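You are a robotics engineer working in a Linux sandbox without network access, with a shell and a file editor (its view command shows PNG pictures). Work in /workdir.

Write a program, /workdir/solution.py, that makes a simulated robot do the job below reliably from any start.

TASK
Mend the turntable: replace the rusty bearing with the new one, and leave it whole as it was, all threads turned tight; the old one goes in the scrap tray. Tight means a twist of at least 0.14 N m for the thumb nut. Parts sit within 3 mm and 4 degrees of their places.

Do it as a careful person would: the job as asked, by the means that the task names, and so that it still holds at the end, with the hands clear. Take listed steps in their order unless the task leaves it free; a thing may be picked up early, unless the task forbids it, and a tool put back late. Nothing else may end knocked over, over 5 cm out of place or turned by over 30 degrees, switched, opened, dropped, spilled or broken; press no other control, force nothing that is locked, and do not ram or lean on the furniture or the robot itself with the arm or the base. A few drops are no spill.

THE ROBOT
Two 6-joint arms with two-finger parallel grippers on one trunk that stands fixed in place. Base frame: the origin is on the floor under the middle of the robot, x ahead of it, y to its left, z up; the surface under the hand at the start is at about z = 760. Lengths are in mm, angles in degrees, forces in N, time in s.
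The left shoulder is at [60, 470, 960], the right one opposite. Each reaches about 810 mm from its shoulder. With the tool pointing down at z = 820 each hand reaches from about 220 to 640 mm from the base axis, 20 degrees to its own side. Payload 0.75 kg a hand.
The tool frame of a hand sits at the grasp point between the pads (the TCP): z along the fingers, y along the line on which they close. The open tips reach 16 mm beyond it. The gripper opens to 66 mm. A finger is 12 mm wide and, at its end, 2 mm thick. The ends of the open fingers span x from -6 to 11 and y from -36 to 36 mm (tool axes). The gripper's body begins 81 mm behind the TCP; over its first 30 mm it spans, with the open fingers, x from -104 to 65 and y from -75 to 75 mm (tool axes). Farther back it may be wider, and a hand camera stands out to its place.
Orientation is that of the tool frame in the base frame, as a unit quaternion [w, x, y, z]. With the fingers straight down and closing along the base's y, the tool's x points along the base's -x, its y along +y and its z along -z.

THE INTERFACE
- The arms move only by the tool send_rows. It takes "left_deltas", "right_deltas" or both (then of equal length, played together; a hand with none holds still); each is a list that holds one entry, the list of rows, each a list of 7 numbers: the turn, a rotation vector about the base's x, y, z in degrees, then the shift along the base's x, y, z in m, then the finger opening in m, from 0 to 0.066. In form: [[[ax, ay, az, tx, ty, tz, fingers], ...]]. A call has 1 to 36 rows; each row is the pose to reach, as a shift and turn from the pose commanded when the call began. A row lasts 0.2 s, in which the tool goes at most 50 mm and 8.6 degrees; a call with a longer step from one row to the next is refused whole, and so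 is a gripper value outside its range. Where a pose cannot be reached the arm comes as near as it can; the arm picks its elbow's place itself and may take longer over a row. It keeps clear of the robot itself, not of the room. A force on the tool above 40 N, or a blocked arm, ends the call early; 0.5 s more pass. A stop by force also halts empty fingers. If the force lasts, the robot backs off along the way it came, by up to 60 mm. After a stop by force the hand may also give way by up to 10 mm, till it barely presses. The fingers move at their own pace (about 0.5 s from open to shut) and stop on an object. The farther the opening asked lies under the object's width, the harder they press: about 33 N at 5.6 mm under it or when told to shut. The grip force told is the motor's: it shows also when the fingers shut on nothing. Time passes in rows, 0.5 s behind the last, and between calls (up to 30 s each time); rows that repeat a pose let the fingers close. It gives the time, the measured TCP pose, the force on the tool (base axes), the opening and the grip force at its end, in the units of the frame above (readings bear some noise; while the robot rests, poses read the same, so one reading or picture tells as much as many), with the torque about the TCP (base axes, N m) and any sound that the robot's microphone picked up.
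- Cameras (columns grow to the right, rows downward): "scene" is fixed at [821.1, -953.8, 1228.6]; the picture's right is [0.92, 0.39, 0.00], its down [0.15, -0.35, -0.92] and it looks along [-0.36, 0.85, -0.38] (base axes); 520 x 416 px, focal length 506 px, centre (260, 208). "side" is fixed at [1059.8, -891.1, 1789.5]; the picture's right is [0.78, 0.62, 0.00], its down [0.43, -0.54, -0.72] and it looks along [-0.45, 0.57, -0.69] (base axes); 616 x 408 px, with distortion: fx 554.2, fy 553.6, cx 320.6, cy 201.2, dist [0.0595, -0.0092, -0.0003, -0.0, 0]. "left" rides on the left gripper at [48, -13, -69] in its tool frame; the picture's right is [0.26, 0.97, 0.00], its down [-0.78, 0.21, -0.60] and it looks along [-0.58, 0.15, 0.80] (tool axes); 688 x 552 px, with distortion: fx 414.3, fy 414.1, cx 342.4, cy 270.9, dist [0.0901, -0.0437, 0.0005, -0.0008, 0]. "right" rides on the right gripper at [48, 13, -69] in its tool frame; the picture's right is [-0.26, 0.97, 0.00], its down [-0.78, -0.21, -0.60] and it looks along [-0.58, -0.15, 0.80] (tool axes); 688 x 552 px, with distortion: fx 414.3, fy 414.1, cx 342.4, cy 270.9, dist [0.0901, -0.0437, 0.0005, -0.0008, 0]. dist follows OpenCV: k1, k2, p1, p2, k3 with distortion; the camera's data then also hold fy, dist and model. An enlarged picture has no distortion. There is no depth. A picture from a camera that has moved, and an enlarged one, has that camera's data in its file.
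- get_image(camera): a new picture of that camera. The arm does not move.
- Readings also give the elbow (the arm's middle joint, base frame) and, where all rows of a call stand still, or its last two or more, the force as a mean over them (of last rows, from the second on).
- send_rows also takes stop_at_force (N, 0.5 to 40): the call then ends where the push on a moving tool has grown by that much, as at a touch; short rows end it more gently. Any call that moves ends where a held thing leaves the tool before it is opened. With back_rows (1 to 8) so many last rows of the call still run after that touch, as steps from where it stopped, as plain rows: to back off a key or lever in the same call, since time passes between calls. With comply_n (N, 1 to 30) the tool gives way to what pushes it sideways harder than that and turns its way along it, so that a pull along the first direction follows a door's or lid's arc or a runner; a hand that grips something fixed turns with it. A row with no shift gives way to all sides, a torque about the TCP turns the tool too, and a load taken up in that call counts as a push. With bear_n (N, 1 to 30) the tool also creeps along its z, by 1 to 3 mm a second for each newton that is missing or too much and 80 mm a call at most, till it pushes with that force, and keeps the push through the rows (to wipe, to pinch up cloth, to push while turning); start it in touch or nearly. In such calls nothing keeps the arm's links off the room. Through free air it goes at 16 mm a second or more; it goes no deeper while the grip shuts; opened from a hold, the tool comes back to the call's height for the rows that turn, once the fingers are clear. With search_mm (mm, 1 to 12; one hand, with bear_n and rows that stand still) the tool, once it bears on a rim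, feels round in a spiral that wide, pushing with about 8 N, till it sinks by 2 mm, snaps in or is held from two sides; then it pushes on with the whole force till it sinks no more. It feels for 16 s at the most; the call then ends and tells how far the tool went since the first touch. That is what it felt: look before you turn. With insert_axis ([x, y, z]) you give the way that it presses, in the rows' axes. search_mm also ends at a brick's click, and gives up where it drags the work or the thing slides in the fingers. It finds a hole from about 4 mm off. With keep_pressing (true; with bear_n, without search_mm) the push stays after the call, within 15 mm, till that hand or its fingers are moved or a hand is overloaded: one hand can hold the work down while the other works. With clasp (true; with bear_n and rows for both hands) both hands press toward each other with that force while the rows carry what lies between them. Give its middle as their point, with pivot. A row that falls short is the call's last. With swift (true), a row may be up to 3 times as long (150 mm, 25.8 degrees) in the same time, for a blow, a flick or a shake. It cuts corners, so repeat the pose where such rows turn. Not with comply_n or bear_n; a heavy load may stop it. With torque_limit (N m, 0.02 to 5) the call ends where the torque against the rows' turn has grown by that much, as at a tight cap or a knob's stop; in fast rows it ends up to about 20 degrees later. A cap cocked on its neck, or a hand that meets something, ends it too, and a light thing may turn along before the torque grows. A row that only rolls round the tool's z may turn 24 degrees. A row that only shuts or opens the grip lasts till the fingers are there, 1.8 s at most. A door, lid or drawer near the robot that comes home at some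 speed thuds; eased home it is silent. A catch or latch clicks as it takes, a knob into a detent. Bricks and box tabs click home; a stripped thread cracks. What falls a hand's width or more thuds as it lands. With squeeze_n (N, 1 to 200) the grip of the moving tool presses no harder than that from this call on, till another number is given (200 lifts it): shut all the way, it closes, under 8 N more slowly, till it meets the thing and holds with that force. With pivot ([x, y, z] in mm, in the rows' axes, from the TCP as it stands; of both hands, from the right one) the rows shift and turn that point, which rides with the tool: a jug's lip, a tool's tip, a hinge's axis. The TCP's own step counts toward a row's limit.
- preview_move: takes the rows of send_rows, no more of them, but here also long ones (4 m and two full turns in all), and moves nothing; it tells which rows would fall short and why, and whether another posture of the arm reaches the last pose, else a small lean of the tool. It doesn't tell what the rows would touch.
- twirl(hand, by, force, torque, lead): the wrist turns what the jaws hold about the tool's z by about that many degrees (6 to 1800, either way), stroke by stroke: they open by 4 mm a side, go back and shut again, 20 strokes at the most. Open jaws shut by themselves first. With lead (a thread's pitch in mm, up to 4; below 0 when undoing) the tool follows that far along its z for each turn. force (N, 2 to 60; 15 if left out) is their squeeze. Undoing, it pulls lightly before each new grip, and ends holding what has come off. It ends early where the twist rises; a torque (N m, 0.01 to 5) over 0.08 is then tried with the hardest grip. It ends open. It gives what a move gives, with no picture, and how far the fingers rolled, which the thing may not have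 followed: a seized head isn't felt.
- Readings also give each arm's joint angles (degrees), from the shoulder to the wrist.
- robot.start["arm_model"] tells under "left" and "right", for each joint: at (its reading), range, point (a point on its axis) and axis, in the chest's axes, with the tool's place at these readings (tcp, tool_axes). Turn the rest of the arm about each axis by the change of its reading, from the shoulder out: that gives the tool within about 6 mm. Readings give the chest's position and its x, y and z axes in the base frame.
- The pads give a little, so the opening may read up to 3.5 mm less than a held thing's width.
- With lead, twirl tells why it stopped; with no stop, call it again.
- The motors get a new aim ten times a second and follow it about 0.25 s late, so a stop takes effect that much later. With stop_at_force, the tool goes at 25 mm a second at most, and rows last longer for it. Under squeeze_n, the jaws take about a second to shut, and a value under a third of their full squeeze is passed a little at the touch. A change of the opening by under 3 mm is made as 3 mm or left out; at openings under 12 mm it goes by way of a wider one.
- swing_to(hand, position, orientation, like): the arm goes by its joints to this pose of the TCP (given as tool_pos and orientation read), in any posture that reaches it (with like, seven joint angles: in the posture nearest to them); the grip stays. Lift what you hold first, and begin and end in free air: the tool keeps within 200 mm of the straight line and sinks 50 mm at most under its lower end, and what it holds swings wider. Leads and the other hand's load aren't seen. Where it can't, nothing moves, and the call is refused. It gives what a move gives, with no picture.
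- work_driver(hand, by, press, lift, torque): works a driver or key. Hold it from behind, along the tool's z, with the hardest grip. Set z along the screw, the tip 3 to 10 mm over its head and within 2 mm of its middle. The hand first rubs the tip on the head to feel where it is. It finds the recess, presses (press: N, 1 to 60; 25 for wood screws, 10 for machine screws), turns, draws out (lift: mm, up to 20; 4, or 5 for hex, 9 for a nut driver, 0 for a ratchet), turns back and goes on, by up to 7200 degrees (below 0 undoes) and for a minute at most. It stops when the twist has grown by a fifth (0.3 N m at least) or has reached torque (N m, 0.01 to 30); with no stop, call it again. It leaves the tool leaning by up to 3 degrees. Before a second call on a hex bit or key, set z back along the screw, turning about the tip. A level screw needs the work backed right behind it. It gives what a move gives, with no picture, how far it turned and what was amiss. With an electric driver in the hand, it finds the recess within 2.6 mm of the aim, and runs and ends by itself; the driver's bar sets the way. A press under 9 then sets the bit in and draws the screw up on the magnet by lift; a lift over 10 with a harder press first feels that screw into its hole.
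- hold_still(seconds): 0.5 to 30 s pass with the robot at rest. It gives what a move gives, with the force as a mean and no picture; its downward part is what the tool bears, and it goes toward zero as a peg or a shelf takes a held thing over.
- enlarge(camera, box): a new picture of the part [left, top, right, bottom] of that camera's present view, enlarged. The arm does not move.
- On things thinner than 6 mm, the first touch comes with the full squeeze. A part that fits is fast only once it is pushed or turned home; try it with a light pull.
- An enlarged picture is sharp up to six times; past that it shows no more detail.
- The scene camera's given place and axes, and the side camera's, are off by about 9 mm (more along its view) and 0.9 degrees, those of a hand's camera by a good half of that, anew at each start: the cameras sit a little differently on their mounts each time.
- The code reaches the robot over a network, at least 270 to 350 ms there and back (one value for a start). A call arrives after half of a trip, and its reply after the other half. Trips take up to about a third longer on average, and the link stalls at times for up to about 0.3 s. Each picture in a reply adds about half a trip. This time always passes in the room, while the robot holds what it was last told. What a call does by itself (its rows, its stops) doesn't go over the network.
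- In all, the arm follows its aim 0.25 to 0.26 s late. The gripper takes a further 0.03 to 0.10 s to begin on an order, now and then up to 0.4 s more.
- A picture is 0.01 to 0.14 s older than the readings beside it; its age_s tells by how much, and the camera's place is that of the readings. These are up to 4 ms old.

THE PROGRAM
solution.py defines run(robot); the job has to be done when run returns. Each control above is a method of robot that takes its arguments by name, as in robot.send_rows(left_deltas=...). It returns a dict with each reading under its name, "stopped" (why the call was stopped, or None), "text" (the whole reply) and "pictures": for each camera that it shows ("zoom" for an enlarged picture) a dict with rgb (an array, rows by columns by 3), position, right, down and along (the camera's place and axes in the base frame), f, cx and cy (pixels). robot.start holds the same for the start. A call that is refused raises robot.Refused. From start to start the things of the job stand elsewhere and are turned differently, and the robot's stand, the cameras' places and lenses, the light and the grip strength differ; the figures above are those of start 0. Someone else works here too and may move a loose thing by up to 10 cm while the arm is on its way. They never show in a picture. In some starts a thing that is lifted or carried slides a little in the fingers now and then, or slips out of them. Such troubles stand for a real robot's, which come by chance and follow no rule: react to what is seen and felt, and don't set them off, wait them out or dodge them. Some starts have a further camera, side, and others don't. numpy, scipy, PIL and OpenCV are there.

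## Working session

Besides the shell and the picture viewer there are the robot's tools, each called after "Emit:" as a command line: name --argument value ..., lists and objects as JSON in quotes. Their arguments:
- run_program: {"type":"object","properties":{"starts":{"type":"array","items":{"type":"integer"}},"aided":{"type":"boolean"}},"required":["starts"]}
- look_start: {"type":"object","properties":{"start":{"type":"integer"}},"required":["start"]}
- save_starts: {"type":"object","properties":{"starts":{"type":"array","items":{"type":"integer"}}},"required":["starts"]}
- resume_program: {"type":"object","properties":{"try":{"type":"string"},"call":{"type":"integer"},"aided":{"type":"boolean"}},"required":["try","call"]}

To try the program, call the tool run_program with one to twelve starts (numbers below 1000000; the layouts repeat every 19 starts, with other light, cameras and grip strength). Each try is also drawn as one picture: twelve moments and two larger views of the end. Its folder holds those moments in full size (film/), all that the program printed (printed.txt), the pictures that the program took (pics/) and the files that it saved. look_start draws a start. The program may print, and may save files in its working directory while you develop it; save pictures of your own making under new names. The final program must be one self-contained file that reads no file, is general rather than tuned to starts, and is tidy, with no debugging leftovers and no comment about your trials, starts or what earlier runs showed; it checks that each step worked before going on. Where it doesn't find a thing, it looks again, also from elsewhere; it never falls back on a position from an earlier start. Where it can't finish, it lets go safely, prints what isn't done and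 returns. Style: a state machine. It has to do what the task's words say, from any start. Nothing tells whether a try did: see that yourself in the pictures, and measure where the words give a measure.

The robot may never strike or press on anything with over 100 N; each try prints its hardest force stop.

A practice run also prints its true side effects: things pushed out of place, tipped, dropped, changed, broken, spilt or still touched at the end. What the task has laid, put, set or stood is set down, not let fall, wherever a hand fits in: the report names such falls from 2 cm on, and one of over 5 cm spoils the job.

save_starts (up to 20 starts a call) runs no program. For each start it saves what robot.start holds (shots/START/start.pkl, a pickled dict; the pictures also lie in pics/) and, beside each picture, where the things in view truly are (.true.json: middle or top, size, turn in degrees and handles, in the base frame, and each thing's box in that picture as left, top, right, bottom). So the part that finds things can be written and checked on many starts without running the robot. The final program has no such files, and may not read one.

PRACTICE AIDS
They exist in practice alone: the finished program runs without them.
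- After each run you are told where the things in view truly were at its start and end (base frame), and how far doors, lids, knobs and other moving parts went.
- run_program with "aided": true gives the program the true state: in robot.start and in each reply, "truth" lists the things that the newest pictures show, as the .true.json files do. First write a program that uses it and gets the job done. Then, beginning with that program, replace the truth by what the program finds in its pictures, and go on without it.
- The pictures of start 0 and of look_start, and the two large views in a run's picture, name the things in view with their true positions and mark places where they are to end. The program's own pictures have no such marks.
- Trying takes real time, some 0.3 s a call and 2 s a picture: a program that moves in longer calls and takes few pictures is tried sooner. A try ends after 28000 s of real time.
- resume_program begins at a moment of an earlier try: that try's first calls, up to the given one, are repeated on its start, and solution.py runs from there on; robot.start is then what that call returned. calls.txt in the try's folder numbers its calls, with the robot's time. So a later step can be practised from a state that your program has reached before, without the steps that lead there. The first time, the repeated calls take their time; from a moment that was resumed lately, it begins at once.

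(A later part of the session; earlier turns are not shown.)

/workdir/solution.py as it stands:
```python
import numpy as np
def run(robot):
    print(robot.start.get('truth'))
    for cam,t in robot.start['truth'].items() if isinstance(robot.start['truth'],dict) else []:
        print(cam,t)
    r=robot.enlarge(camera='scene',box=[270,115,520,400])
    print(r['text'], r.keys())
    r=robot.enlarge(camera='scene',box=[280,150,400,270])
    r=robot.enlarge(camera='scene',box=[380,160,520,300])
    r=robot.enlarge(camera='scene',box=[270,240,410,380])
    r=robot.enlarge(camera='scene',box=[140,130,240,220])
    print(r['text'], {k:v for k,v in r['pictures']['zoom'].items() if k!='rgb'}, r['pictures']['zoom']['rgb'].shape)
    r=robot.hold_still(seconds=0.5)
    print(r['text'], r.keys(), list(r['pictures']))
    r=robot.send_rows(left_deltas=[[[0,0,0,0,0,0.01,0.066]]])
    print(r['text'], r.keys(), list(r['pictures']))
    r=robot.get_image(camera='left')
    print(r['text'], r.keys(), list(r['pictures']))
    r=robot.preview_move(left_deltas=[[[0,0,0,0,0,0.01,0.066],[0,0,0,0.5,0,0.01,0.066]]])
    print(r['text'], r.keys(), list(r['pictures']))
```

Emit:
run_program --starts '[17]' --aided true

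```text
start 17: the program ran to its end; ended at 6 s after 9 calls; force stops 0; side effects: none; picture: runs/002_start17/film.png
truly, at the start (base frame, mm): turntable foot middle [460.0, 113.0, 824.0], turned -63.0 degrees; new bearing middle [473.0, -48.0, 776.0], turned 171.0 degrees; turntable plate middle [460.0, 113.0, 843.0], turned -63.0 degrees; wooden bat middle [460.0, 113.0, 867.0], turned -63.0 degrees; thumb nut middle [460.0, 113.0, 872.0], turned -63.0 degrees; rusty bearing middle [460.0, 113.0, 816.0], turned -63.0 degrees; whirler scrap top [472.0, -199.0, 774.0], turned 163.0 degrees; scrap tray middle [472.0, -199.0, 783.0], turned 163.0 degrees; repair board middle [508.0, 61.0, 778.0], turned -90.0 degrees
truly, at the end (base frame, mm): turntable foot middle [460.0, 113.0, 824.0], turned -63.0 degrees; new bearing middle [473.0, -48.0, 776.0], turned 171.0 degrees; turntable plate middle [460.0, 113.0, 843.0], turned -63.0 degrees; wooden bat middle [460.0, 113.0, 867.0], turned -63.0 degrees; thumb nut middle [460.0, 113.0, 872.0], turned -63.0 degrees; rusty bearing middle [460.0, 113.0, 816.0], turned -63.0 degrees; whirler scrap top [472.0, -199.0, 774.0], turned 163.0 degrees; scrap tray middle [472.0, -199.0, 783.0], turned 163.0 degrees; repair board middle [508.0, 61.0, 778.0], turned -90.0 degrees
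.5, 0.0, 79.1, 0.2, 98.9, 49.3]
left_elbow: [106.9, 414.9, 1257.2]
right_tool_pos: [284.0, -56.1, 1080.8]
right_orientation: [-0.003, -0.001, 1.0, -0.006]
right_contact_force: [2.2, 2.9, 2.5]
right_mean force: [1.94, 2.95, 2.58]
right_moment: [-0.15, 0.16, 0.03]
right_grip_width: 66.0
right_gripper_force: 0.0
right_joint angles: [61.6, 25.6, 0.0, 49.8, 0.0, 105.5, 61.4]
right_elbow: [147.1, -309.0, 1205.1]
chest position: [-0.0, -0.0, 960.1]
chest axes: [[1.0, 0.0, 0.0], [0.0, 1.0, 0.0], [0.0, 0.0, 1.0]] dict_keys(['stopped', 'text', 't', 'left_tool_pos', 'left_orientation', 'left_contact_force', 'left_mean force', 'left_moment', 'left_grip_width', 'left_gripper_force', 'left_joint angles', 'left_elbow', 'right_tool_pos', 'right_orientation', 'right_contact_force', 'right_mean force', 'right_moment', 'right_grip_width', 'right_gripper_force', 'right_joint angles', 'right_elbow', 'chest position', 'chest axes', 'truth', 'pictures']) []
t: 5.0
left_tool_pos: [298.0, 191.1, 1112.1]
left_orientation: [-0.003, 0.0, 1.0, 0.001]
left_contact_force: [-6.2, 7.7, -8.2]
left_moment: [-0.33, -0.19, 0.0]
left_grip_width: 66.0
left_gripper_force: 0.0
left_joint angles: [49.4, 2.5, 0.0, 77.0, 0.2, 100.7, 49.3]
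left_elbow: [106.9, 414.9, 1257.2]
right_tool_pos: [284.0, -56.1, 1080.7]
right_orientation: [-0.003, -0.001, 1.0, -0.006]
right_contact_force: [2.4, 4.7, 3.1]
right_moment: [-0.2, 0.16, 0.04]
right_grip_width: 66.0
right_gripper_force: 0.0
right_joint angles: [61.6, 25.6, 0.0, 49.8, 0.0, 105.4, 61.4]
right_elbow: [147.1, -309.0, 1205.1]
left joints allow a turn about the tool's z of: [220.0, -120.0]
chest position: [-0.0, -0.0, 960.1]
chest axes: [[1.0, 0.0, 0.0], [0.0, 1.0, 0.0], [0.0, 0.0, 1.0]] dict_keys(['stopped', 'text', 't', 'left_tool_pos', 'left_orientation', 'left_contact_force', 'left_moment', 'left_grip_width', 'left_gripper_force', 'left_joint angles', 'left_elbow', 'right_tool_pos', 'right_orientation', 'right_contact_force', 'right_moment', 'right_grip_width', 'right_gripper_force', 'right_joint angles', 'right_elbow', "left joints allow a turn about the tool's z of", 'chest position', 'chest axes', 'truth', 'pictures']) []
taken dict_keys(['stopped', 'text', 'taken', 'truth', 'pictures']) ['left']
left hand would fall short: row 2 (row 2: joint 5 at its end (1 is at the shoulder); short by 340.0 mm and 0.0 degrees; no clear posture reaches the last pose from here) dict_keys(['stopped', 'text', 'left hand would fall short', 'truth', 'pictures']) []
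```

```bash
cd /workdir; ls -R runs/002_start17; head -c 5000 runs/002_start17/printed.txt; cat runs/002_start17/calls.txt
```

```text
runs/002_start17:
calls.txt
film
film.png
pics
printed.txt
solution.py

runs/002_start17/film:
00_0s.png
01_0s.png
02_0s.png
03_5s.png
04_5s.png
05_5s.png
06_5s.png
07_5s.png
08_5s.png
09_6s.png
10_6s.png
11_6s.png

runs/002_start17/pics:
000_left.json
000_left.png
000_right.json
000_right.png
000_scene.json
000_scene.png
000_side.json
000_side.png
001_zoom.json
001_zoom.png
002_zoom.json
002_zoom.png
003_zoom.json
003_zoom.png
004_zoom.json
004_zoom.png
005_zoom.json
005_zoom.png
009_left.json
009_left.png
[{'name': 'turntable foot', 'centre': [460.0, 113.0, 824.0], 'size': [124.0, 124.0, 107.0], 'yaw': -63.0, 'tilt': 0, 'foot_top_z': [770.0, 877.0]}, {'name': 'new bearing', 'centre': [473.0, -48.0, 776.0], 'size': [35.0, 35.0, 11.0], 'yaw': 171.0, 'tilt': 0, 'foot_top_z': [770.0, 781.0]}, {'name': 'turntable plate', 'centre': [460.0, 113.0, 843.0], 'size': [112.0, 112.0, 44.0], 'yaw': -63.0, 'tilt': 0, 'foot_top_z': [821.0, 865.0]}, {'name': 'wooden bat', 'centre': [460.0, 113.0, 867.0], 'size': [156.0, 156.0, 22.0], 'yaw': -63.0, 'tilt': 0, 'foot_top_z': [856.0, 878.0]}, {'name': 'thumb nut', 'centre': [460.0, 113.0, 872.0], 'size': [28.0, 28.0, 12.0], 'yaw': -63.0, 'tilt': 0, 'foot_top_z': [866.0, 878.0]}, {'name': 'rusty bearing', 'centre': [460.0, 113.0, 816.0], 'size': [35.0, 35.0, 11.0], 'yaw': -63.0, 'tilt': 0, 'foot_top_z': [810.0, 821.0]}, {'name': 'whirler scrap', 'top': [472.0, -199.0, 774.0], 'size': [114.0, 94.0], 'yaw': 163.0}, {'name': 'scrap tray', 'centre': [472.0, -199.0, 783.0], 'size': [120.0, 100.0, 26.0], 'yaw': 163.0, 'tilt': 0, 'foot_top_z': [770.0, 796.0]}, {'name': 'repair board', 'centre': [508.0, 61.0, 778.0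], 'size': [620.0, 280.0, 35.0], 'yaw': -90.0, 'tilt': 0, 'foot_top_z': [760.0, 795.0]}]
1.46 times; it has an f, cx and cy of its own dict_keys(['stopped', 'text', '1.46 times; it has an f, cx and cy of its own', 'truth', 'pictures'])
4.62 times; it has an f, cx and cy of its own {'position': array([ -67.2, -957.6, 1234. ]), 'right': array([ 0.8256, -0.5642,  0.    ]), 'down': array([-0.216 , -0.316 , -0.9238]), 'along': array([ 0.5212,  0.7628, -0.3828]), 'f': 2339.3, 'cx': 583.6, 'cy': 360.5, 'age_s': 0.075} (416, 520, 3)
t: 3.9
left_tool_pos: [298.6, 190.4, 1101.3]
left_orientation: [-0.004, 0.0, 1.0, 0.003]
left_contact_force: [1.5, -2.3, 2.4]
left_mean force: [1.28, -2.09, 2.28]
left_moment: [0.2, 0.04, 0.03]
left_grip_width: 66.0
left_gripper_force: 0.0
left_joint angles: [49.4, 2.5, 0.0, 79.1, 0.2, 98.9, 49.3]
left_elbow: [106.9, 414.9, 1257.2]
right_tool_pos: [284.0, -56.1, 1080.8]
right_orientation: [-0.003, -0.001, 1.0, -0.006]
right_contact_force: [2.2, 2.9, 2.5]
right_mean force: [1.94, 2.95, 2.58]
right_moment: [-0.15, 0.16, 0.03]
right_grip_width: 66.0
right_gripper_force: 0.0
right_joint angles: [61.6, 25.6, 0.0, 49.8, 0.0, 105.5, 61.4]
right_elbow: [147.1, -309.0, 1205.1]
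chest position: [-0.0, -0.0, 960.1]
chest axes: [[1.0, 0.0, 0.0], [0.0, 1.0, 0.0], [0.0, 0.0, 1.0]] dict_keys(['stopped', 'text', 't', 'left_tool_pos', 'left_orientation', 'left_contact_force', 'left_mean force', 'left_moment', 'left_grip_width', 'left_gripper_force', 'left_joint angles', 'left_elbow', 'right_tool_pos', 'right_orientation', 'right_contact_force', 'right_mean force', 'right_moment', 'right_grip_width', 'right_gripper_force', 'right_joint angles', 'right_elbow', 'chest position', 'chest axes', 'truth', 'pictures']) []
t: 5.0
left_tool_pos: [298.0, 191.1, 1112.1]
left_orientation: [-0.003, 0.0, 1.0, 0.001]
left_contact_force: [-6.2, 7.7, -8.2]
left_moment: [-0.33, -0.19, 0.0]
left_grip_width: 66.0
left_gripper_force: 0.0
left_joint angles: [49.4, 2.5, 0.0, 77.0, 0.2, 100.7, 49.3]
left_elbow: [106.9, 414.9, 1257.2]
right_tool_pos: [284.0, -56.1, 1080.7]
right_orientation: [-0.003, -0.001, 1.0, -0.006]
right_contact_force: [2.4, 4.7, 3.1]
right_moment: [-0.2, 0.16, 0.04]
right_grip_width: 66.0
right_gripper_force: 0.0
right_joint angles: [61.6, 25.6, 0.0, 49.8, 0.0, 105.4, 61.4]
right_elbow: [147.1, -309.0, 1205.1]
left joints allow a turn about the tool's z of: [220.0, -120.0]
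chest position: [-0.0, -0.0, 960.1]
chest axes: [[1.0, 0.0, 0.0], [0.0, 1.0, 0.0], [0.0, 0.0, 1.0]] dict_keys(['stopped', 'text', 't', 'left_tool_pos', 'left_orientation', 'left_contact_force', 'left_moment', 'left_grip_width', 'left_gripper_force', 'left_joint angles', 'left_elbow', 'right_tool_pos', 'right_orientation', 'right_contact_force', 'right_moment', 'right_grip_width', 'right_gripper_force', 'right_joint angles', 'right_elbow', "left joints allow a turn about the tool's z of", 'chest position', 'chest axes', 'truth', 'pictures']) []
taken dict_keys(['stopped', 'text', 'taken', 'truth', 'pictures']) ['left']
left hand would fall short: row 2 (row 2: joint 5 at its end (1 is at the shoulder); short by 340.0 mm and 0.0 degrees; no clear posture reaches the last pose from here) dict_keys(['stopped', 'text', 'left hand would fall short', 'truth', 'pictures']) []
1 0.2 s enlarge
2 0.8 s enlarge
3 1.3 s enlarge
4 1.8 s enlarge
5 2.3 s enlarge
6 3.9 s hold_still
7 5.0 s send_rows
8 5.4 s get_image
9 5.9 s preview_move
```

View /workdir/runs/002_start17/pics/001_zoom.png

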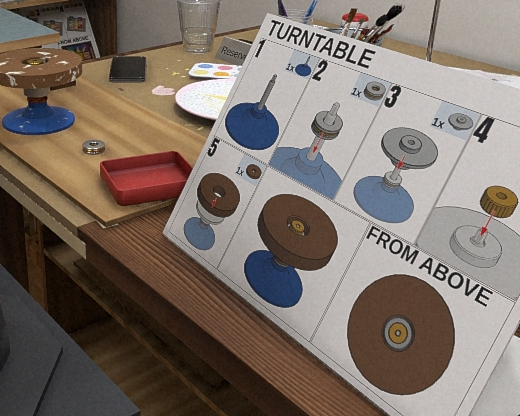

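```bash
cd /workdir; cat > mont.py <<'E'
import sys
from PIL import Image, ImageDraw
import os
def mont(out,files,cols=2,w=None):
    ims=[Image.open(f).convert('RGB') for f in files]
    if w: ims=[i.resize((w,int(i.height*w/i.width)),Image.LANCZOS) for i in ims]
    W=max(i.width for i in ims);H=max(i.height for i in ims)
    rows=(len(ims)+cols-1)//cols
    M=Image.new('RGB',(W*cols,H*rows))
    for k,i in enumerate(ims):
        ImageDraw.Draw(i).text((3,3),os.path.basename(files[k]),fill=(0,255,0))
        M.paste(i,((k%cols)*W,(k//cols)*H))
    M.save(out)
if __name__=='__main__':
    mont(sys.argv[1],sys.argv[4:],int(sys.argv[2]),int(sys.argv[3]) or None)
E
python3 mont.py tmp/a.png 2 0 runs/002_start17/pics/00[2345]_zoom.png
```

```text
(no output)
```

View /workdir/tmp/a.png

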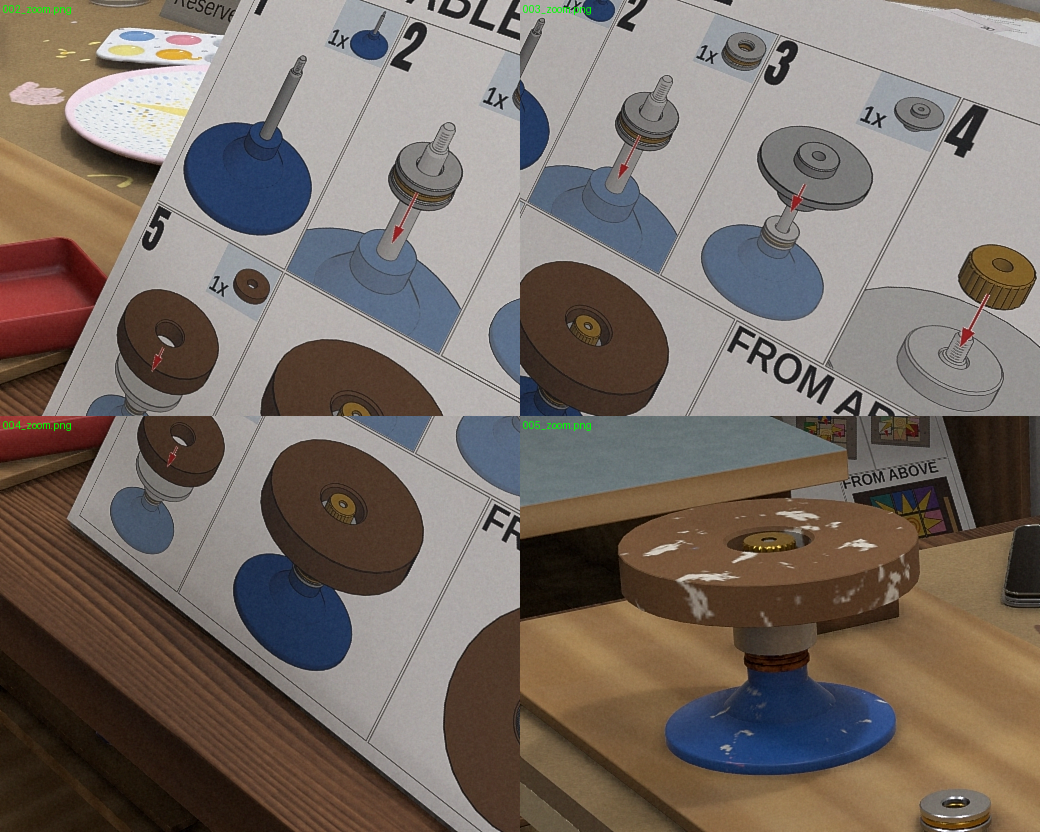

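```bash
cd /workdir
cat > lib0.py <<'E'
import numpy as np, pickle
from scipy.spatial.transform import Rotation as Rot
DOWN=np.diag([-1.,1,-1])
def rv(v): return Rot.from_rotvec(np.radians(v)).as_matrix()
def torv(R): return np.degrees(Rot.from_matrix(R).as_rotvec())
def quat(q): return Rot.from_quat([q[1],q[2],q[3],q[0]]).as_matrix()
def down(yaw=0,pitch=0): return rv([0,0,yaw])@rv([0,-pitch,0])@DOWN
LOG=[]
def save(): pickle.dump(LOG,open('log.pkl','wb'))
def strip(r):
    d={k:v for k,v in r.items() if k!='pictures'}
    d['pictures']={c:{k:v for k,v in p.items() if k!='rgb'} for c,p in r.get('pictures',{}).items()}
    return d
def truth(r,name):
    for t in r.get('truth',[]):
        if t['name']==name: return t
class Arm:
    def __init__(s,robot,side):
        s.robot=robot;s.side=side;s.read(robot.start);s.cp=s.p.copy();s.cR=s.R.copy();s.g=s.w if s.w>64 else 0
    def read(s,r):
        s.r=r;k=s.side+'_'
        s.p=np.array(r[k+'tool_pos']);s.R=quat(r[k+'orientation']);s.w=r[k+'grip_width'];s.F=np.array(r[k+'contact_force']);s.q=np.array(r[k+'joint angles']);s.M=np.array(r[k+'moment'])
    def rows(s,poses,**kw):
        rows=[[*map(float,torv(R@s.cR.T)),*map(float,(p-s.cp)/1000),float(min(g,66)/1000)] for p,R,g in poses]
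        r=s.robot.send_rows(**{s.side+'_deltas':[rows]},**kw)
        s.cp,s.cR,s.g=poses[-1][0].copy(),poses[-1][1].copy(),poses[-1][2]
        s.read(r);LOG.append(dict(kind='rows',side=s.side,cp=s.cp.copy(),cR=s.cR.copy(),g=s.g,kw=kw,r=strip(r)))
        if r['stopped']: print('STOP',r['stopped'])
        return r
    def cmd(s,p=None,R=None,g=None,v=30,w=7,hold=0,**kw):
        p=s.cp if p is None else np.array(p,float);R=s.cR if R is None else R;g=s.g if g is None else g
        d=p-s.cp;a=torv(R@s.cR.T);n=int(max(1,np.ceil(np.linalg.norm(d)/v),np.ceil(np.linalg.norm(a)/w)))
        P=[(s.cp+d*i/n,rv(a*i/n)@s.cR,g) for i in range(1,n+1)];P+=[P[-1]]*hold
        for i in range(0,len(P),36):
            r=s.rows(P[i:i+36],**kw)
            if r['stopped']: break
        return r
    def go(s,p,R=None,g=None,it=1,**kw):
        p=np.array(p,float);R=s.R if R is None else R
        for i in range(it):
            r=s.cmd(s.cp+p-s.p,R@s.R.T@s.cR,g,**kw)
        return r
    def pic(s,cam=None,box=None,tag=''):
        cam=cam or s.side
        r=s.robot.get_image(camera=cam) if box is None else s.robot.enlarge(camera=cam,box=[int(b) for b in box])
        LOG.append(dict(kind='pic',side=s.side,cam=cam,box=box,tag=tag,p=s.p.copy(),R=s.R.copy(),q=s.q.copy(),w=s.w,r=strip(r)))
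        return r
    def show(s,t=''):
        print(t,s.side,'p',s.p,'err',(s.p-s.cp).round(1),'rot',torv(s.R@s.cR.T).round(1),'q',s.q,'F',s.F,'M',s.M,'w',s.w,s.r[s.side+'_gripper_force'])
def proj(pic,P):
    d=np.array(P)-pic['position'];z=d@pic['along']
    return np.array([pic['cx']+pic['f']*(d@pic['right'])/z,pic['cy']+pic['f']*(d@pic['down'])/z])
np.set_printoptions(suppress=True,precision=2,linewidth=200)
E
cat > e1.py <<'E'
def run(robot):
    L=Arm(robot,'left');Rr=Arm(robot,'right')
    LOG.append(dict(kind='start',r=strip(robot.start)))
    c=np.array(truth(robot.start,'turntable foot')['centre']);c[2]=878
    Rr.cmd([250,-200,1080]);Rr.show()
    L.cmd(c+[0,0,120],down(0));L.show();L.pic()
    for ax in range(3):
        for sg in [1]*6+[-1]*12+[1]*6:
            d=np.zeros(3);d[ax]=sg*1.5
            L.cmd(L.cp+d);L.show(str(d))
    L.cmd(c+[0,0,60],down(0));L.show();L.pic()
    L.cmd(c+[0,0,30],down(0));L.show();L.pic()
    L.cmd(g=30,hold=2);L.show();L.pic()
    L.cmd(g=0,hold=2);L.show();L.pic()
    L.cmd(g=66,hold=2);L.show()
    # right looks at the left fingers
    Rr.cmd(c+[0,-170,60],down(90,45));Rr.show();Rr.pic()
    Rr.cmd(c+[0,-150,10],down(90,55));Rr.show();Rr.pic()
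    L.cmd(R=down(-90));L.show();L.pic();Rr.pic()
    save()
E
cat lib0.py e1.py > solution.py
```

```text
(no output)
```

Emit:
run_program --starts '[8]' --aided true

```text
start 8: the program ran to its end; ended at 106 s after 91 calls; force stops 0; side effects: none; picture: runs/003_start8/film.png
truly, at the start (base frame, mm): turntable foot middle [434.0, 73.0, 824.0], turned -108.0 degrees; new bearing middle [374.0, -150.0, 776.0], turned -100.0 degrees; turntable plate middle [434.0, 73.0, 843.0], turned -108.0 degrees; wooden bat middle [434.0, 73.0, 867.0], turned -108.0 degrees; thumb nut middle [434.0, 73.0, 872.0], turned -108.0 degrees; rusty bearing middle [434.0, 73.0, 816.0], turned -108.0 degrees; whirler scrap top [462.0, -177.0, 774.0], turned -90.0 degrees; scrap tray middle [462.0, -177.0, 783.0], turned -90.0 degrees; repair board middle [401.0, 47.0, 778.0], turned -90.0 degrees
truly, at the end (base frame, mm): turntable foot middle [434.0, 73.0, 824.0], turned -108.0 degrees; new bearing middle [374.0, -150.0, 776.0], turned -100.0 degrees; turntable plate middle [434.0, 73.0, 843.0], turned -109.0 degrees; wooden bat middle [434.0, 73.0, 867.0], turned -109.0 degrees; thumb nut middle [434.0, 73.0, 872.0], turned -108.0 degrees; rusty bearing middle [434.0, 73.0, 816.0], turned -108.0 degrees; whirler scrap top [462.0, -177.0, 774.0], turned -90.0 degrees; repair board middle [401.0, 47.0, 778.0], turned -90.0 degrees; scrap tray middle [462.0, -177.0, 783.0], turned -90.0 degrees; painted plate middle [699.0, -18.0, 771.0], turned -90.0 degrees; phone middle [659.0, 283.0, 765.0], turned -126.0 degrees; palette middle [799.0, 142.0, 766.0], turned -52.0 degrees; braided cord middle [683.0, -360.0, 766.0]; glaze chart middle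 [778.0, -247.0, 760.0], turned -108.0 degrees; angled brush middle [816.0, -123.0, 764.0], turned 48.0 degrees; order slip middle [778.0, -261.0, 761.0], turned -99.0 degrees
8 44.9  0.  37.6 -0.1 99.4 46.7] F [ 15.4 -16.    3. ] M [ 0.21  0.23 -0.01] w 66.0 0.0
[0.  0.  1.5] left p [433.6  73.1 970.2] err [ -0.4   0.1 -20.3] rot [1.4 1.1 0. ] q [46.8 44.9  0.  37.6 -0.1 99.4 46.7] F [-3.   3.6 -6.9] M [-0.23 -0.18  0.01] w 66.0 0.1
[0.  0.  1.5] left p [433.9  72.9 977.7] err [ -0.1  -0.1 -14.3] rot [1.  0.8 0. ] q [ 46.8  44.9   0.   36.2  -0.1 100.3  46.7] F [-9.8  9.7 -8.1] M [-0.24 -0.21  0.  ] w 66.0 0.1
[0.  0.  1.5] left p [433.9  73.  978. ] err [ -0.1   0.  -15.5] rot [1.  0.8 0. ] q [ 46.8  44.8   0.   36.1  -0.1 100.4  46.7] F [ 5.  -6.1 -0.6] M [-0.12 -0.11  0.02] w 66.0 0.0
[0.  0.  1.5] left p [433.6  73.  982.1] err [ -0.4   0.  -12.9] rot [0.9 0.7 0. ] q [ 46.8  44.8   0.   35.4  -0.1 100.9  46.7] F [-11.4  11.   -8.9] M [-0.25 -0.17  0.01] w 66.0 0.1
[0.  0.  1.5] left p [433.4  73.2 986. ] err [ -0.6   0.2 -10.5] rot [0.8 0.6 0. ] q [ 46.8  44.8   0.   34.7  -0.1 101.6  46.7] F [-12.2  12.9  -8.7] M [-0.21 -0.2   0.03] w 66.0 0.0
[0.  0.  1.5] left p [433.4  73.1 986.8] err [ -0.6   0.1 -11.2] rot [0.8 0.6 0. ] q [ 46.8  44.8   0.   34.5  -0.1 101.7  46.7] F [ 8.2 -9.1  3. ] M [0.07 0.03 0.02] w 66.0 0.1
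 left p [432.1  75.  918.6] err [ -1.9   2.  -19.4] rot [1.5 1.3 0. ] q [46.8 43.6  0.  49.8 -0.1 88.5 46.7] F [ 20.9 -20.8   1.8] M [ 0.17  0.19 -0.01] w 66.0 0.1
 left p [429.5  77.  896. ] err [ -4.5   4.  -12. ] rot [ 0.9  0.8 -0.1] q [46.8 42.6  0.  56.   0.  82.6 46.7] F [ 16.7 -17.9   4.1] M [ 0.05  0.21 -0.01] w 65.8 0.1
 left p [429.2  77.1 896.3] err [ -4.8   4.1 -11.7] rot [ 0.8  0.7 -0.1] q [46.8 42.4  0.  56.2  0.  82.4 46.7] F [ 3.8 -3.1 -1.8] M [-0.29 -0.12 -0.01] w 29.8 0.0
 left p [428.6  76.6 896.5] err [ -5.4   3.6 -11.5] rot [ 0.7  0.8 -0.1] q [46.8 42.4  0.  56.2  0.1 82.4 46.7] F [ 6.6 -6.2 -1. ] M [-0.09  0.06  0.  ] w 0.0 25.1
 left p [428.5  76.6 896.7] err [ -5.5   3.6 -11.3] rot [ 0.7  0.8 -0.1] q [46.8 42.4  0.  56.3  0.1 82.4 46.7] F [ 4.3 -4.3  0.1] M [-0.13  0.01  0.03] w 66.0 0.1
 right p [ 429.6 -100.3  938.8] err [-4.4 -3.3  0.8] rot [0.  1.2 0.7] q [ 31.4  22.6   0.   94.   52.2  51.1 -88.6] F [-11.6  -6.9  -0.1] M [-0.08 -0.24 -0.16] w 66.0 0.0
 right p [432.7 -77.9 896.2] err [-1.3 -0.9  8.2] rot [0.3 0.4 1.3] q [  31.2   29.9    0.    97.    73.4   48.3 -110.6] F [2.  1.6 5.4] M [0.04 0.13 0.28] w 66.0 0.0
 left p [431.1  74.6 907.3] err [-2.9  1.6 -0.7] rot [0.2 1.4 0.5] q [ 46.5  42.9   0.   53.3   0.8  84.9 -43.2] F [-17.7  17.1  -3.4] M [-0.22 -0.22  0.05] w 66.0 0.1
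```

```bash
cd /workdir; head -75 runs/003_start8/printed.txt | cut -c1-190; ls runs/003_start8 runs/003_start8/pics | head -60; python3 mont.py tmp/a.png 3 0 $(ls runs/003_start8/pics/*.png | grep -v 000_)
```

```text
 right p [ 254.  -197.1 1078.8] err [ 4.   2.9 -1.2] rot [0.  0.  0.1] q [54.6 -4.1  0.  91.2  0.  93.7 54.5] F [8.5 9.8 3.8] M [ 0.27 -0.15  0.03] w 66.0 0.1
 left p [431.5  74.8 997.7] err [-2.5  1.8 -0.3] rot [ 0.1  0.2 -0.1] q [ 46.8  43.3   0.   35.1   0.1 101.8  46.6] F [-19.5  18.9  -9.2] M [-0.08 -0.2   0.08] w 66.0 0.2
[1.5 0.  0. ] left p [433.1  74.  997.5] err [-2.4  1.  -0.5] rot [-0.   0.1 -0.1] q [ 46.7  44.    0.   33.9   0.1 102.2  46.6] F [-20.2  21.2  -9.1] M [-0.18 -0.24  0.09] w 66.0 0.1
[1.5 0.  0. ] left p [435.1  74.  996.9] err [-1.9  1.  -1.1] rot [-0.   0.2 -0.1] q [ 46.5  44.6   0.   32.9   0.1 102.6  46.4] F [-19.5  21.7  -9.5] M [-0.16 -0.29  0.06] w 66.0 0.1
[1.5 0.  0. ] left p [436.3  73.4 997.7] err [-2.2  0.4 -0.3] rot [-0.   0.2 -0.1] q [ 46.5  45.3   0.   31.4   0.1 103.4  46.4] F [-20.9  20.   -9.8] M [-0.14 -0.32  0.07] w 66.0 0.1
[1.5 0.  0. ] left p [437.7  72.9 998.3] err [-2.3 -0.1  0.3] rot [-0.   0.1 -0.1] q [ 46.4  46.1   0.   29.8   0.1 104.2  46.3] F [-19.6  20.7  -9.4] M [-0.13 -0.26  0.07] w 66.0 0.2
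[1.5 0.  0. ] left p [439.2  73.4 997.5] err [-2.3  0.4 -0.5] rot [-0.   0.2 -0.1] q [ 46.2  46.4   0.   29.3   0.1 104.4  46.1] F [-20.5  20.5  -9.8] M [-0.14 -0.25  0.08] w 66.0 0.1
[1.5 0.  0. ] left p [441.3  73.3 998.2] err [-1.7  0.3  0.2] rot [-0.   0.2 -0.1] q [ 46.1  47.4   0.   27.4   0.1 105.4  46. ] F [-19.5  19.2  -9.2] M [-0.12 -0.25  0.06] w 66.0 0.1
[-1.5  0.   0. ] left p [441.6  73.3 991.4] err [ 0.1  0.3 -6.6] rot [ 0.3  0.5 -0.1] q [ 46.1  47.5   0.   28.6   0.1 104.5  46. ] F [ 12.6 -11.9   6.8] M [ 0.19  0.22 -0.03] w 66.0 0.1
[-1.5  0.   0. ] left p [440.9  73.9 981.5] err [  0.9   0.9 -16.5] rot [ 1.   1.  -0.1] q [ 46.1  47.5   0.   30.6   0.1 103.4  46. ] F [ 19.1 -20.5   6.1] M [ 0.13  0.3  -0.04] w 66.0 0.0
[-1.5  0.   0. ] left p [440.5  73.5 981.1] err [  2.    0.5 -16.9] rot [ 1.   1.  -0.2] q [ 46.1  47.4   0.   30.7   0.1 103.4  46. ] F [ 19.9 -19.    7.5] M [ 0.11  0.27 -0.04] w 66.0 0.1
[-1.5  0.   0. ] left p [439.   73.2 977. ] err [  2.    0.2 -21. ] rot [ 1.3  1.3 -0.2] q [ 46.3  47.3   0.   31.7   0.1 102.9  46. ] F [ 23.9 -24.9   6.1] M [ 0.14  0.3  -0.05] w 66.0 0.1
[-1.5  0.   0. ] left p [437.5  73.1 975.9] err [  2.    0.1 -22.1] rot [ 1.4  1.4 -0.2] q [ 46.4  46.8   0.   32.9   0.1 102.3  46.2] F [ 24.3 -24.1   5.8] M [ 0.16  0.27 -0.03] w 66.0 0.1
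[-1.5  0.   0. ] left p [436.2  72.6 976.6] err [  2.2  -0.4 -21.4] rot [ 1.4  1.4 -0.1] q [ 46.6  46.5   0.   33.3   0.1 102.2  46.4] F [ 23.8 -23.6   6.4] M [ 0.16  0.24 -0.06] w 66.0 0.1
[-1.5  0.   0. ] left p [435.2  73.2 977.4] err [  2.7   0.2 -20.6] rot [ 1.4  1.3 -0.2] q [ 46.6  46.    0.   34.    0.1 101.9  46.4] F [ 23.7 -24.3   7.6] M [ 0.14  0.26 -0.08] w 66.0 0.0
[-1.5  0.   0. ] left p [433.8  73.3 977.9] err [  2.8   0.3 -20.1] rot [ 1.4  1.3 -0.1] q [ 46.7  45.6   0.   34.8   0.1 101.6  46.5] F [ 22.9 -24.6   6.7] M [ 0.14  0.25 -0.03] w 66.0 0.1
[-1.5  0.   0. ] left p [432.4  73.4 977.7] err [  2.9   0.4 -20.3] rot [ 1.4  1.3 -0.1] q [ 46.8  45.1   0.   35.8   0.  101.1  46.6] F [ 22.9 -23.9   6.7] M [ 0.19  0.24 -0.05] w 66.0 0.0
[-1.5  0.   0. ] left p [430.5  72.9 978.7] err [  2.5  -0.1 -19.3] rot [ 1.4  1.3 -0.2] q [ 47.   44.7   0.   36.2   0.  101.   46.8] F [ 23.3 -23.3   5.9] M [ 0.14  0.25 -0.02] w 66.0 0.0
[-1.5  0.   0. ] left p [429.4  72.8 979.4] err [  2.9  -0.2 -18.6] rot [ 1.4  1.3 -0.2] q [ 47.1  44.4   0.   36.7   0.  100.8  46.9] F [ 23.8 -23.1   6.6] M [ 0.2   0.26 -0.07] w 66.0 0.2
[-1.5  0.   0. ] left p [426.6  73.2 978.6] err [  1.6   0.2 -19.4] rot [ 1.4  1.3 -0.2] q [47.2 43.5  0.  38.5  0.  99.9 47. ] F [ 21.9 -23.6   6.8] M [ 0.14  0.26 -0.02] w 66.0 0.1
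[1.5 0.  0. ] left p [426.5  73.3 978.8] err [  0.    0.3 -19.2] rot [ 1.4  1.3 -0.2] q [47.3 43.5  0.  38.5  0.  99.9 47. ] F [-4.5  5.1 -7.7] M [-0.29 -0.11 -0.01] w 66.0 0.0
[1.5 0.  0. ] left p [427.3  72.7 984.3] err [ -0.7  -0.3 -13.7] rot [ 1.   0.9 -0.2] q [ 47.3  43.4   0.   37.6   0.  100.4  47. ] F [-7.5  8.  -8. ] M [-0.26 -0.12  0.  ] w 66.0 0.0
[1.5 0.  0. ] left p [427.4  72.7 984.7] err [ -2.1  -0.3 -13.3] rot [ 1.   0.9 -0.2] q [ 47.2  43.4   0.   37.5   0.  100.4  47. ] F [-8.7  7.2 -7. ] M [-0.18 -0.01  0.  ] w 66.0 0.1
[1.5 0.  0. ] left p [429.7  72.9 989.7] err [-1.3 -0.1 -8.3] rot [ 0.5  0.5 -0.1] q [ 47.   43.4   0.   36.6   0.  100.7  46.9] F [-14.   14.1  -8.6] M [-0.27 -0.14  0.04] w 66.0 0.0
[1.5 0.  0. ] left p [430.7  73.2 997. ] err [-1.8  0.2 -1. ] rot [-0.  -0.  -0.1] q [ 46.9  43.4   0.   35.2   0.  101.5  46.8] F [-18.6  19.8  -8.9] M [-0.27 -0.13  0.05] w 66.0 0.0
[1.5 0.  0. ] left p [430.9  73.1 997.3] err [-3.1  0.1 -0.7] rot [-0.  -0.  -0.1] q [ 46.9  43.4   0.   35.1   0.  101.6  46.8] F [-17.7  19.   -9.5] M [-0.27 -0.13  0.07] w 66.0 0.1
[0.  1.5 0. ] left p [432.1  73.6 997.2] err [-1.9 -0.9 -0.8] rot [-0.  -0.  -0.1] q [ 46.8  43.4   0.   35.    0.  101.6  46.7] F [-13.   13.6  -4.9] M [-0.08  0.01  0.01] w 66.0 0.0
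[0.  1.5 0. ] left p [432.9  74.4 996.9] err [-1.1 -1.6 -1.1] rot [-0.1 -0.1 -0.1] q [ 46.7  43.5   0.   35.    0.  101.5  46.6] F [ 6.6 -7.5  6.9] M [0.2  0.26 0.04] w 66.0 0.1
[0.  1.5 0. ] left p [433.3  76.1 990.7] err [-0.7 -1.4 -7.3] rot [ 0.3  0.3 -0.1] q [ 46.5  43.5   0.   36.2   0.  100.9  46.4] F [ 13.3 -14.    6.9] M [0.15 0.21 0.04] w 66.0 0.2
[0.  1.5 0. ] left p [433.   77.3 984.1] err [ -1.   -1.7 -13.9] rot [ 0.9  0.8 -0.1] q [ 46.5  43.5   0.   37.5   0.  100.3  46.4] F [ 18.5 -19.6   7.3] M [0.19 0.25 0.  ] w 66.0 0.1
[0.  1.5 0. ] left p [433.6  78.3 983. ] err [ -0.4  -2.2 -15. ] rot [ 1.   0.9 -0.1] q [ 46.3  43.5   0.   37.7   0.  100.2  46.2] F [ 17.2 -19.3   6.9] M [0.2  0.22 0.06] w 66.0 0.0
[0.  1.5 0. ] left p [433.2  79.5 977.9] err [ -0.8  -2.5 -20.1] rot [ 1.4  1.3 -0.1] q [46.3 43.4  0.  38.8  0.  99.7 46.2] F [ 21.5 -23.3   5.3] M [0.17 0.19 0.03] w 66.0 0.1
[ 0.  -1.5  0. ] left p [433.3  79.7 978.2] err [ -0.7  -0.8 -19.8] rot [ 1.4  1.3 -0.1] q [46.3 43.4  0.  38.8  0.  99.7 46.1] F [ 3.5 -4.4 -4.9] M [-0.23 -0.18 -0.02] w 66.0 0.1
[ 0.  -1.5  0. ] left p [433.5  79.4 982.4] err [ -0.5   0.4 -15.6] rot [ 1.1  1.  -0.1] q [ 46.3  43.3   0.   38.1   0.  100.1  46.1] F [-7.   9.6 -8. ] M [-0.26 -0.14  0.01] w 66.0 0.1
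[ 0.  -1.5  0. ] left p [433.9  78.8 984.4] err [ -0.1   1.3 -13.6] rot [ 0.9  0.8 -0.1] q [ 46.3  43.3   0.   37.7   0.  100.2  46.1] F [-10.6  11.7  -8.6] M [-0.21 -0.16  0.01] w 66.0 0.0
[ 0.  -1.5  0. ] left p [433.8  76.8 992.6] err [-0.2  0.8 -5.4] rot [ 0.3  0.2 -0.2] q [ 46.4  43.3   0.   36.2   0.  101.   46.2] F [-16.3  16.6  -8.8] M [-0.22 -0.19 -0.04] w 66.0 0.0
[ 0.  -1.5  0. ] left p [434.1  76.4 996.6] err [ 0.1  1.9 -1.4] rot [ 0.1 -0.  -0.1] q [ 46.5  43.3   0.   35.4   0.  101.4  46.3] F [-18.3  20.2  -9.6] M [-0.25 -0.19 -0.01] w 66.0 0.1
[ 0.  -1.5  0. ] left p [434.1  74.3 998. ] err [0.1 1.3 0. ] rot [-0.1 -0.1 -0.1] q [ 46.6  43.8   0.   34.2   0.  101.9  46.4] F [-18.8  21.7  -9.7] M [-0.24 -0.16 -0.03] w 66.0 0.0
[ 0.  -1.5  0. ] left p [435.  73. 998.] err [1.  1.5 0. ] rot [-0.1 -0.1 -0.1] q [ 46.7  44.6   0.   32.7   0.  102.6  46.5] F [-19.6  21.2  -9.4] M [-0.23 -0.16 -0.04] w 66.0 0.1
[ 0.  -1.5  0. ] left p [434.6  71.7 997.9] err [ 0.6  1.7 -0.1] rot [-0.1 -0.1 -0.1] q [ 46.8  44.9   0.   32.1   0.  102.9  46.6] F [-19.2  21.7  -9.7] M [-0.23 -0.16 -0.05] w 66.0 0.1
[ 0.  -1.5  0. ] left p [434.9  69.5 997.9] err [ 0.9  1.  -0.1] rot [-0.1 -0.1 -0.1] q [ 46.9  45.9   0.   30.4   0.  103.7  46.7] F [-19.5  22.3 -10.2] M [-0.25 -0.17 -0.02] w 66.0 0.1
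[ 0.  -1.5  0. ] left p [434.4  68.3 997.3] err [ 0.4  1.3 -0.7] rot [-0.1 -0.1 -0.2] q [ 47.   46.1   0.   30.    0.  103.8  46.8] F [-19.7  21.6  -9.3] M [-0.28 -0.16 -0.05] w 66.0 0.0
[ 0.  -1.5  0. ] left p [434.3  67.2 997.1] err [ 0.3  1.7 -0.9] rot [-0.1 -0.1 -0.2] q [ 47.1  46.5   0.   29.4   0.  104.   46.9] F [-19.5  20.9  -9.5] M [-0.24 -0.14 -0.07] w 66.0 0.1
[ 0.  -1.5  0. ] left p [434.6  66.4 997.7] err [ 0.6  2.4 -0.3] rot [-0.1 -0.2 -0.2] q [ 47.2  47.1   0.   28.1   0.  104.7  46.9] F [-19.2  21.1  -8.8] M [-0.22 -0.14 -0.02] w 66.0 0.0
[0.  1.5 0. ] left p [434.7  65.7 992.7] err [ 0.7  0.2 -5.3] rot [ 0.2  0.1 -0.2] q [ 47.2  47.4   0.   28.5   0.  104.4  46.9] F [ 10.9 -10.4   6.9] M [ 0.19  0.22 -0.05] w 66.0 0.1
[0.  1.5 0. ] left p [434.5  66.1 986.4] err [  0.5  -0.9 -11.6] rot [ 0.6  0.5 -0.2] q [ 47.2  47.4   0.   29.6   0.  103.8  46.9] F [ 14.2 -16.1   6.7] M [ 0.21  0.25 -0.03] w 66.0 0.1
[0.  1.5 0. ] left p [433.5  67.1 980. ] err [ -0.5  -1.4 -18. ] rot [ 1.3  1.1 -0.2] q [ 47.2  47.4   0.   30.9   0.  103.3  46.9] F [ 20.6 -22.6   6. ] M [0.19 0.23 0.  ] w 66.0 0.1
[0.  1.5 0. ] left p [433.8  67.9 976.9] err [ -0.2  -2.1 -21.1] rot [ 1.4  1.1 -0.1] q [ 47.1  47.3   0.   31.8   0.  102.8  46.9] F [ 22.7 -25.3   6.1] M [0.19 0.2  0.02] w 66.0 0.1
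[0.  1.5 0. ] left p [433.3  69.4 976.7] err [ -0.7  -2.1 -21.3] rot [ 1.5  1.3 -0.1] q [ 47.   46.7   0.   32.9   0.  102.3  46.9] F [ 23.5 -25.    6.6] M [0.21 0.22 0.02] w 66.0 0.0
[0.  1.5 0. ] left p [433.   70.8 976.9] err [ -1.   -2.2 -21.1] rot [ 1.5  1.3 -0.1] q [ 47.   46.1   0.   34.1   0.  101.8  46.8] F [ 22.4 -24.1   6.8] M [0.18 0.2  0.02] w 66.0 0.0
[0.  0.  1.5] left p [433.2  71.4 977.7] err [ -0.8  -1.6 -21.8] rot [ 1.4  1.3 -0.1] q [ 46.9  46.    0.   34.2   0.  101.8  46.8] F [ 18.6 -21.1   3.8] M [0.   0.05 0.02] w 66.0 0.1
[0.  0.  1.5] left p [432.8  72.1 980.2] err [ -1.2  -0.9 -20.8] rot [ 1.4  1.4 -0.1] q [ 46.9  45.9   0.   33.7   0.  102.3  46.8] F [-2.8  1.6 -6.2] M [-0.24 -0.18  0.  ] w 66.0 0.1
[0.  0.  1.5] left p [432.6  72.3 982.5] err [ -1.4  -0.7 -20. ] rot [1.4 1.3 0. ] q [ 46.9  45.9   0.   33.4   0.  102.7  46.8] F [-4.8  5.5 -8.3] M [-0.24 -0.21  0.02] w 66.0 0.1
[0.  0.  1.5] left p [432.3  72.7 983.7] err [ -1.7  -0.3 -20.3] rot [1.4 1.3 0. ] q [ 46.9  45.8   0.   33.2   0.  102.9  46.8] F [-6.3  5.4 -8. ] M [-0.24 -0.13  0.  ] w 66.0 0.0
[0.  0.  1.5] left p [432.7  72.5 992.1] err [ -1.3  -0.5 -13.4] rot [1.  0.8 0. ] q [ 46.9  45.8   0.   31.6   0.  103.9  46.8] F [-10.   11.4  -8.6] M [-0.25 -0.2   0.01] w 66.0 0.1
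[0.  0.  1.5] left p [432.6  72.6 994. ] err [ -1.4  -0.4 -13. ] rot [0.9 0.8 0. ] q [ 46.9  45.8   0.   31.3   0.  104.1  46.8] F [-10.2  11.2  -9. ] M [-0.22 -0.18  0.01] w 66.0 0.2
[ 0.   0.  -1.5] left p [433.   72.5 994.8] err [ -1.   -0.5 -10.7] rot [0.8 0.6 0. ] q [ 46.9  45.8   0.   31.1   0.  104.1  46.8] F [-11.7  12.   -8.3] M [-0.14 -0.12  0.01] w 66.0 0.0
[ 0.   0.  -1.5] left p [433.4  71.9 992. ] err [ -0.6  -1.1 -12. ] rot [0.8 0.6 0. ] q [ 46.9  45.8   0.   31.6   0.  103.6  46.8] F [ 16.1 -17.7   7.2] M [0.23 0.19 0.  ] w 66.0 0.1
[ 0.   0.  -1.5] left p [433.6  71.8 989.1] err [ -0.4  -1.2 -13.4] rot [0.9 0.7 0. ] q [ 46.9  45.8   0.   32.3  -0.1 103.1  46.8] F [ 17.4 -18.3   7.6] M [0.19 0.21 0.02] w 66.0 0.0
[ 0.   0.  -1.5] left p [434.1  72.1 988.1] err [  0.1  -0.9 -12.9] rot [ 0.9  0.7 -0.1] q [ 46.8  45.7   0.   32.5  -0.1 103.   46.7] F [ 11.6 -12.5   4.1] M [0.21 0.18 0.02] w 66.0 0.0
[ 0.   0.  -1.5] left p [434.1  71.8 987.3] err [  0.1  -1.2 -12.2] rot [ 0.8  0.7 -0.1] q [ 46.8  45.7   0.   32.7  -0.1 102.7  46.7] F [ 16.5 -18.    7.7] M [0.17 0.23 0.  ] w 66.0 0.1
[ 0.   0.  -1.5] left p [434.3  71.6 984.8] err [  0.3  -1.4 -13.2] rot [ 0.9  0.7 -0.1] q [ 46.8  45.7   0.   33.2  -0.1 102.3  46.7] F [ 12.9 -14.2   4.6] M [0.18 0.21 0.05] w 66.0 0.1
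[ 0.   0.  -1.5] left p [434.2  72.2 979.5] err [  0.2  -0.8 -17. ] rot [1.1 1.  0. ] q [ 46.8  45.7   0.   34.3  -0.1 101.6  46.7] F [ 21.  -22.    6.6] M [0.19 0.22 0.02] w 66.0 0.1
[ 0.   0.  -1.5] left p [434.3  72.  977.2] err [  0.3  -1.  -17.8] rot [1.1 1.  0. ] q [ 46.8  45.7   0.   34.7  -0.1 101.3  46.7] F [ 21.2 -22.    7.7] M [0.21 0.23 0.  ] w 66.0 0.1
[ 0.   0.  -1.5] left p [434.5  71.8 975.2] err [  0.5  -1.2 -18.3] rot [1.3 1.  0. ] q [ 46.8  45.6   0.   35.2  -0.1 100.8  46.7] F [ 21.6 -22.9   6.3] M [0.2  0.22 0.  ] w 66.0 0.1
[ 0.   0.  -1.5] left p [434.   72.5 972.6] err [  0.   -0.5 -19.4] rot [1.5 1.1 0. ] q [ 46.8  45.5   0.   36.   -0.1 100.4  46.7] F [ 23.2 -24.    7.6] M [0.25 0.21 0.03] w 66.0 0.1
[ 0.   0.  -1.5] left p [433.5  73.1 969.9] err [ -0.5   0.1 -20.6] rot [1.5 1.3 0. ] q [46.8 45.   0.  37.5 -0.1 99.5 46.7] F [ 22.1 -24.6   5.2] M [ 0.18  0.24 -0.02] w 66.0 0.0
[ 0.   0.  -1.5] left p [433.5  73.  969.8] err [ -0.5   0.  -19.2] rot [1.4 1.1 0. ] q [46.8 44.9  0.  37.6 -0.1 99.4 46.7] F [ 15.4 -16.    3. ] M [ 0.21  0.23 -0.01] w 66.0 0.0
[0.  0.  1.5] left p [433.6  73.1 970.2] err [ -0.4   0.1 -20.3] rot [1.4 1.1 0. ] q [46.8 44.9  0.  37.6 -0.1 99.4 46.7] F [-3.   3.6 -6.9] M [-0.23 -0.18  0.01] w 66.0 0.1
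[0.  0.  1.5] left p [433.9  72.9 977.7] err [ -0.1  -0.1 -14.3] rot [1.  0.8 0. ] q [ 46.8  44.9   0.   36.2  -0.1 100.3  46.7] F [-9.8  9.7 -8.1] M [-0.24 -0.21  0.  ] w 66.0 0.1
[0.  0.  1.5] left p [433.9  73.  978. ] err [ -0.1   0.  -15.5] rot [1.  0.8 0. ] q [ 46.8  44.8   0.   36.1  -0.1 100.4  46.7] F [ 5.  -6.1 -0.6] M [-0.12 -0.11  0.02] w 66.0 0.0
[0.  0.  1.5] left p [433.6  73.  982.1] err [ -0.4   0.  -12.9] rot [0.9 0.7 0. ] q [ 46.8  44.8   0.   35.4  -0.1 100.9  46.7] F [-11.4  11.   -8.9] M [-0.25 -0.17  0.01] w 66.0 0.1
[0.  0.  1.5] left p [433.4  73.2 986. ] err [ -0.6   0.2 -10.5] rot [0.8 0.6 0. ] q [ 46.8  44.8   0.   34.7  -0.1 101.6  46.7] F [-12.2  12.9  -8.7] M [-0.21 -0.2   0.03] w 66.0 0.0
[0.  0.  1.5] left p [433.4  73.1 986.8] err [ -0.6   0.1 -11.2] rot [0.8 0.6 0. ] q [ 46.8  44.8   0.   34.5  -0.1 101.7  46.7] F [ 8.2 -9.1  3. ] M [0.07 0.03 0.02] w 66.0 0.1
 left p [432.1  75.  918.6] err [ -1.9   2.  -19.4] rot [1.5 1.3 0. ] q [46.8 43.6  0.  49.8 -0.1 88.5 46.7] F [ 20.9 -20.8   1.8] M [ 0.17  0.19 -0.01] w 66.0 0.1
runs/003_start8:
calls.txt
film
film.png
log.pkl
pics
printed.txt
solution.py

runs/003_start8/pics:
000_left.json
000_left.png
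000_right.json
000_right.png
000_scene.json
000_scene.png
000_side.json
000_side.png
003_left.json
003_left.png
092_left.json
092_left.png
094_left.json
094_left.png
097_left.json
097_left.png
099_left.json
099_left.png
103_right.json
103_right.png
105_right.json
105_right.png
108_left.json
108_left.png
109_right.json
109_right.png
```

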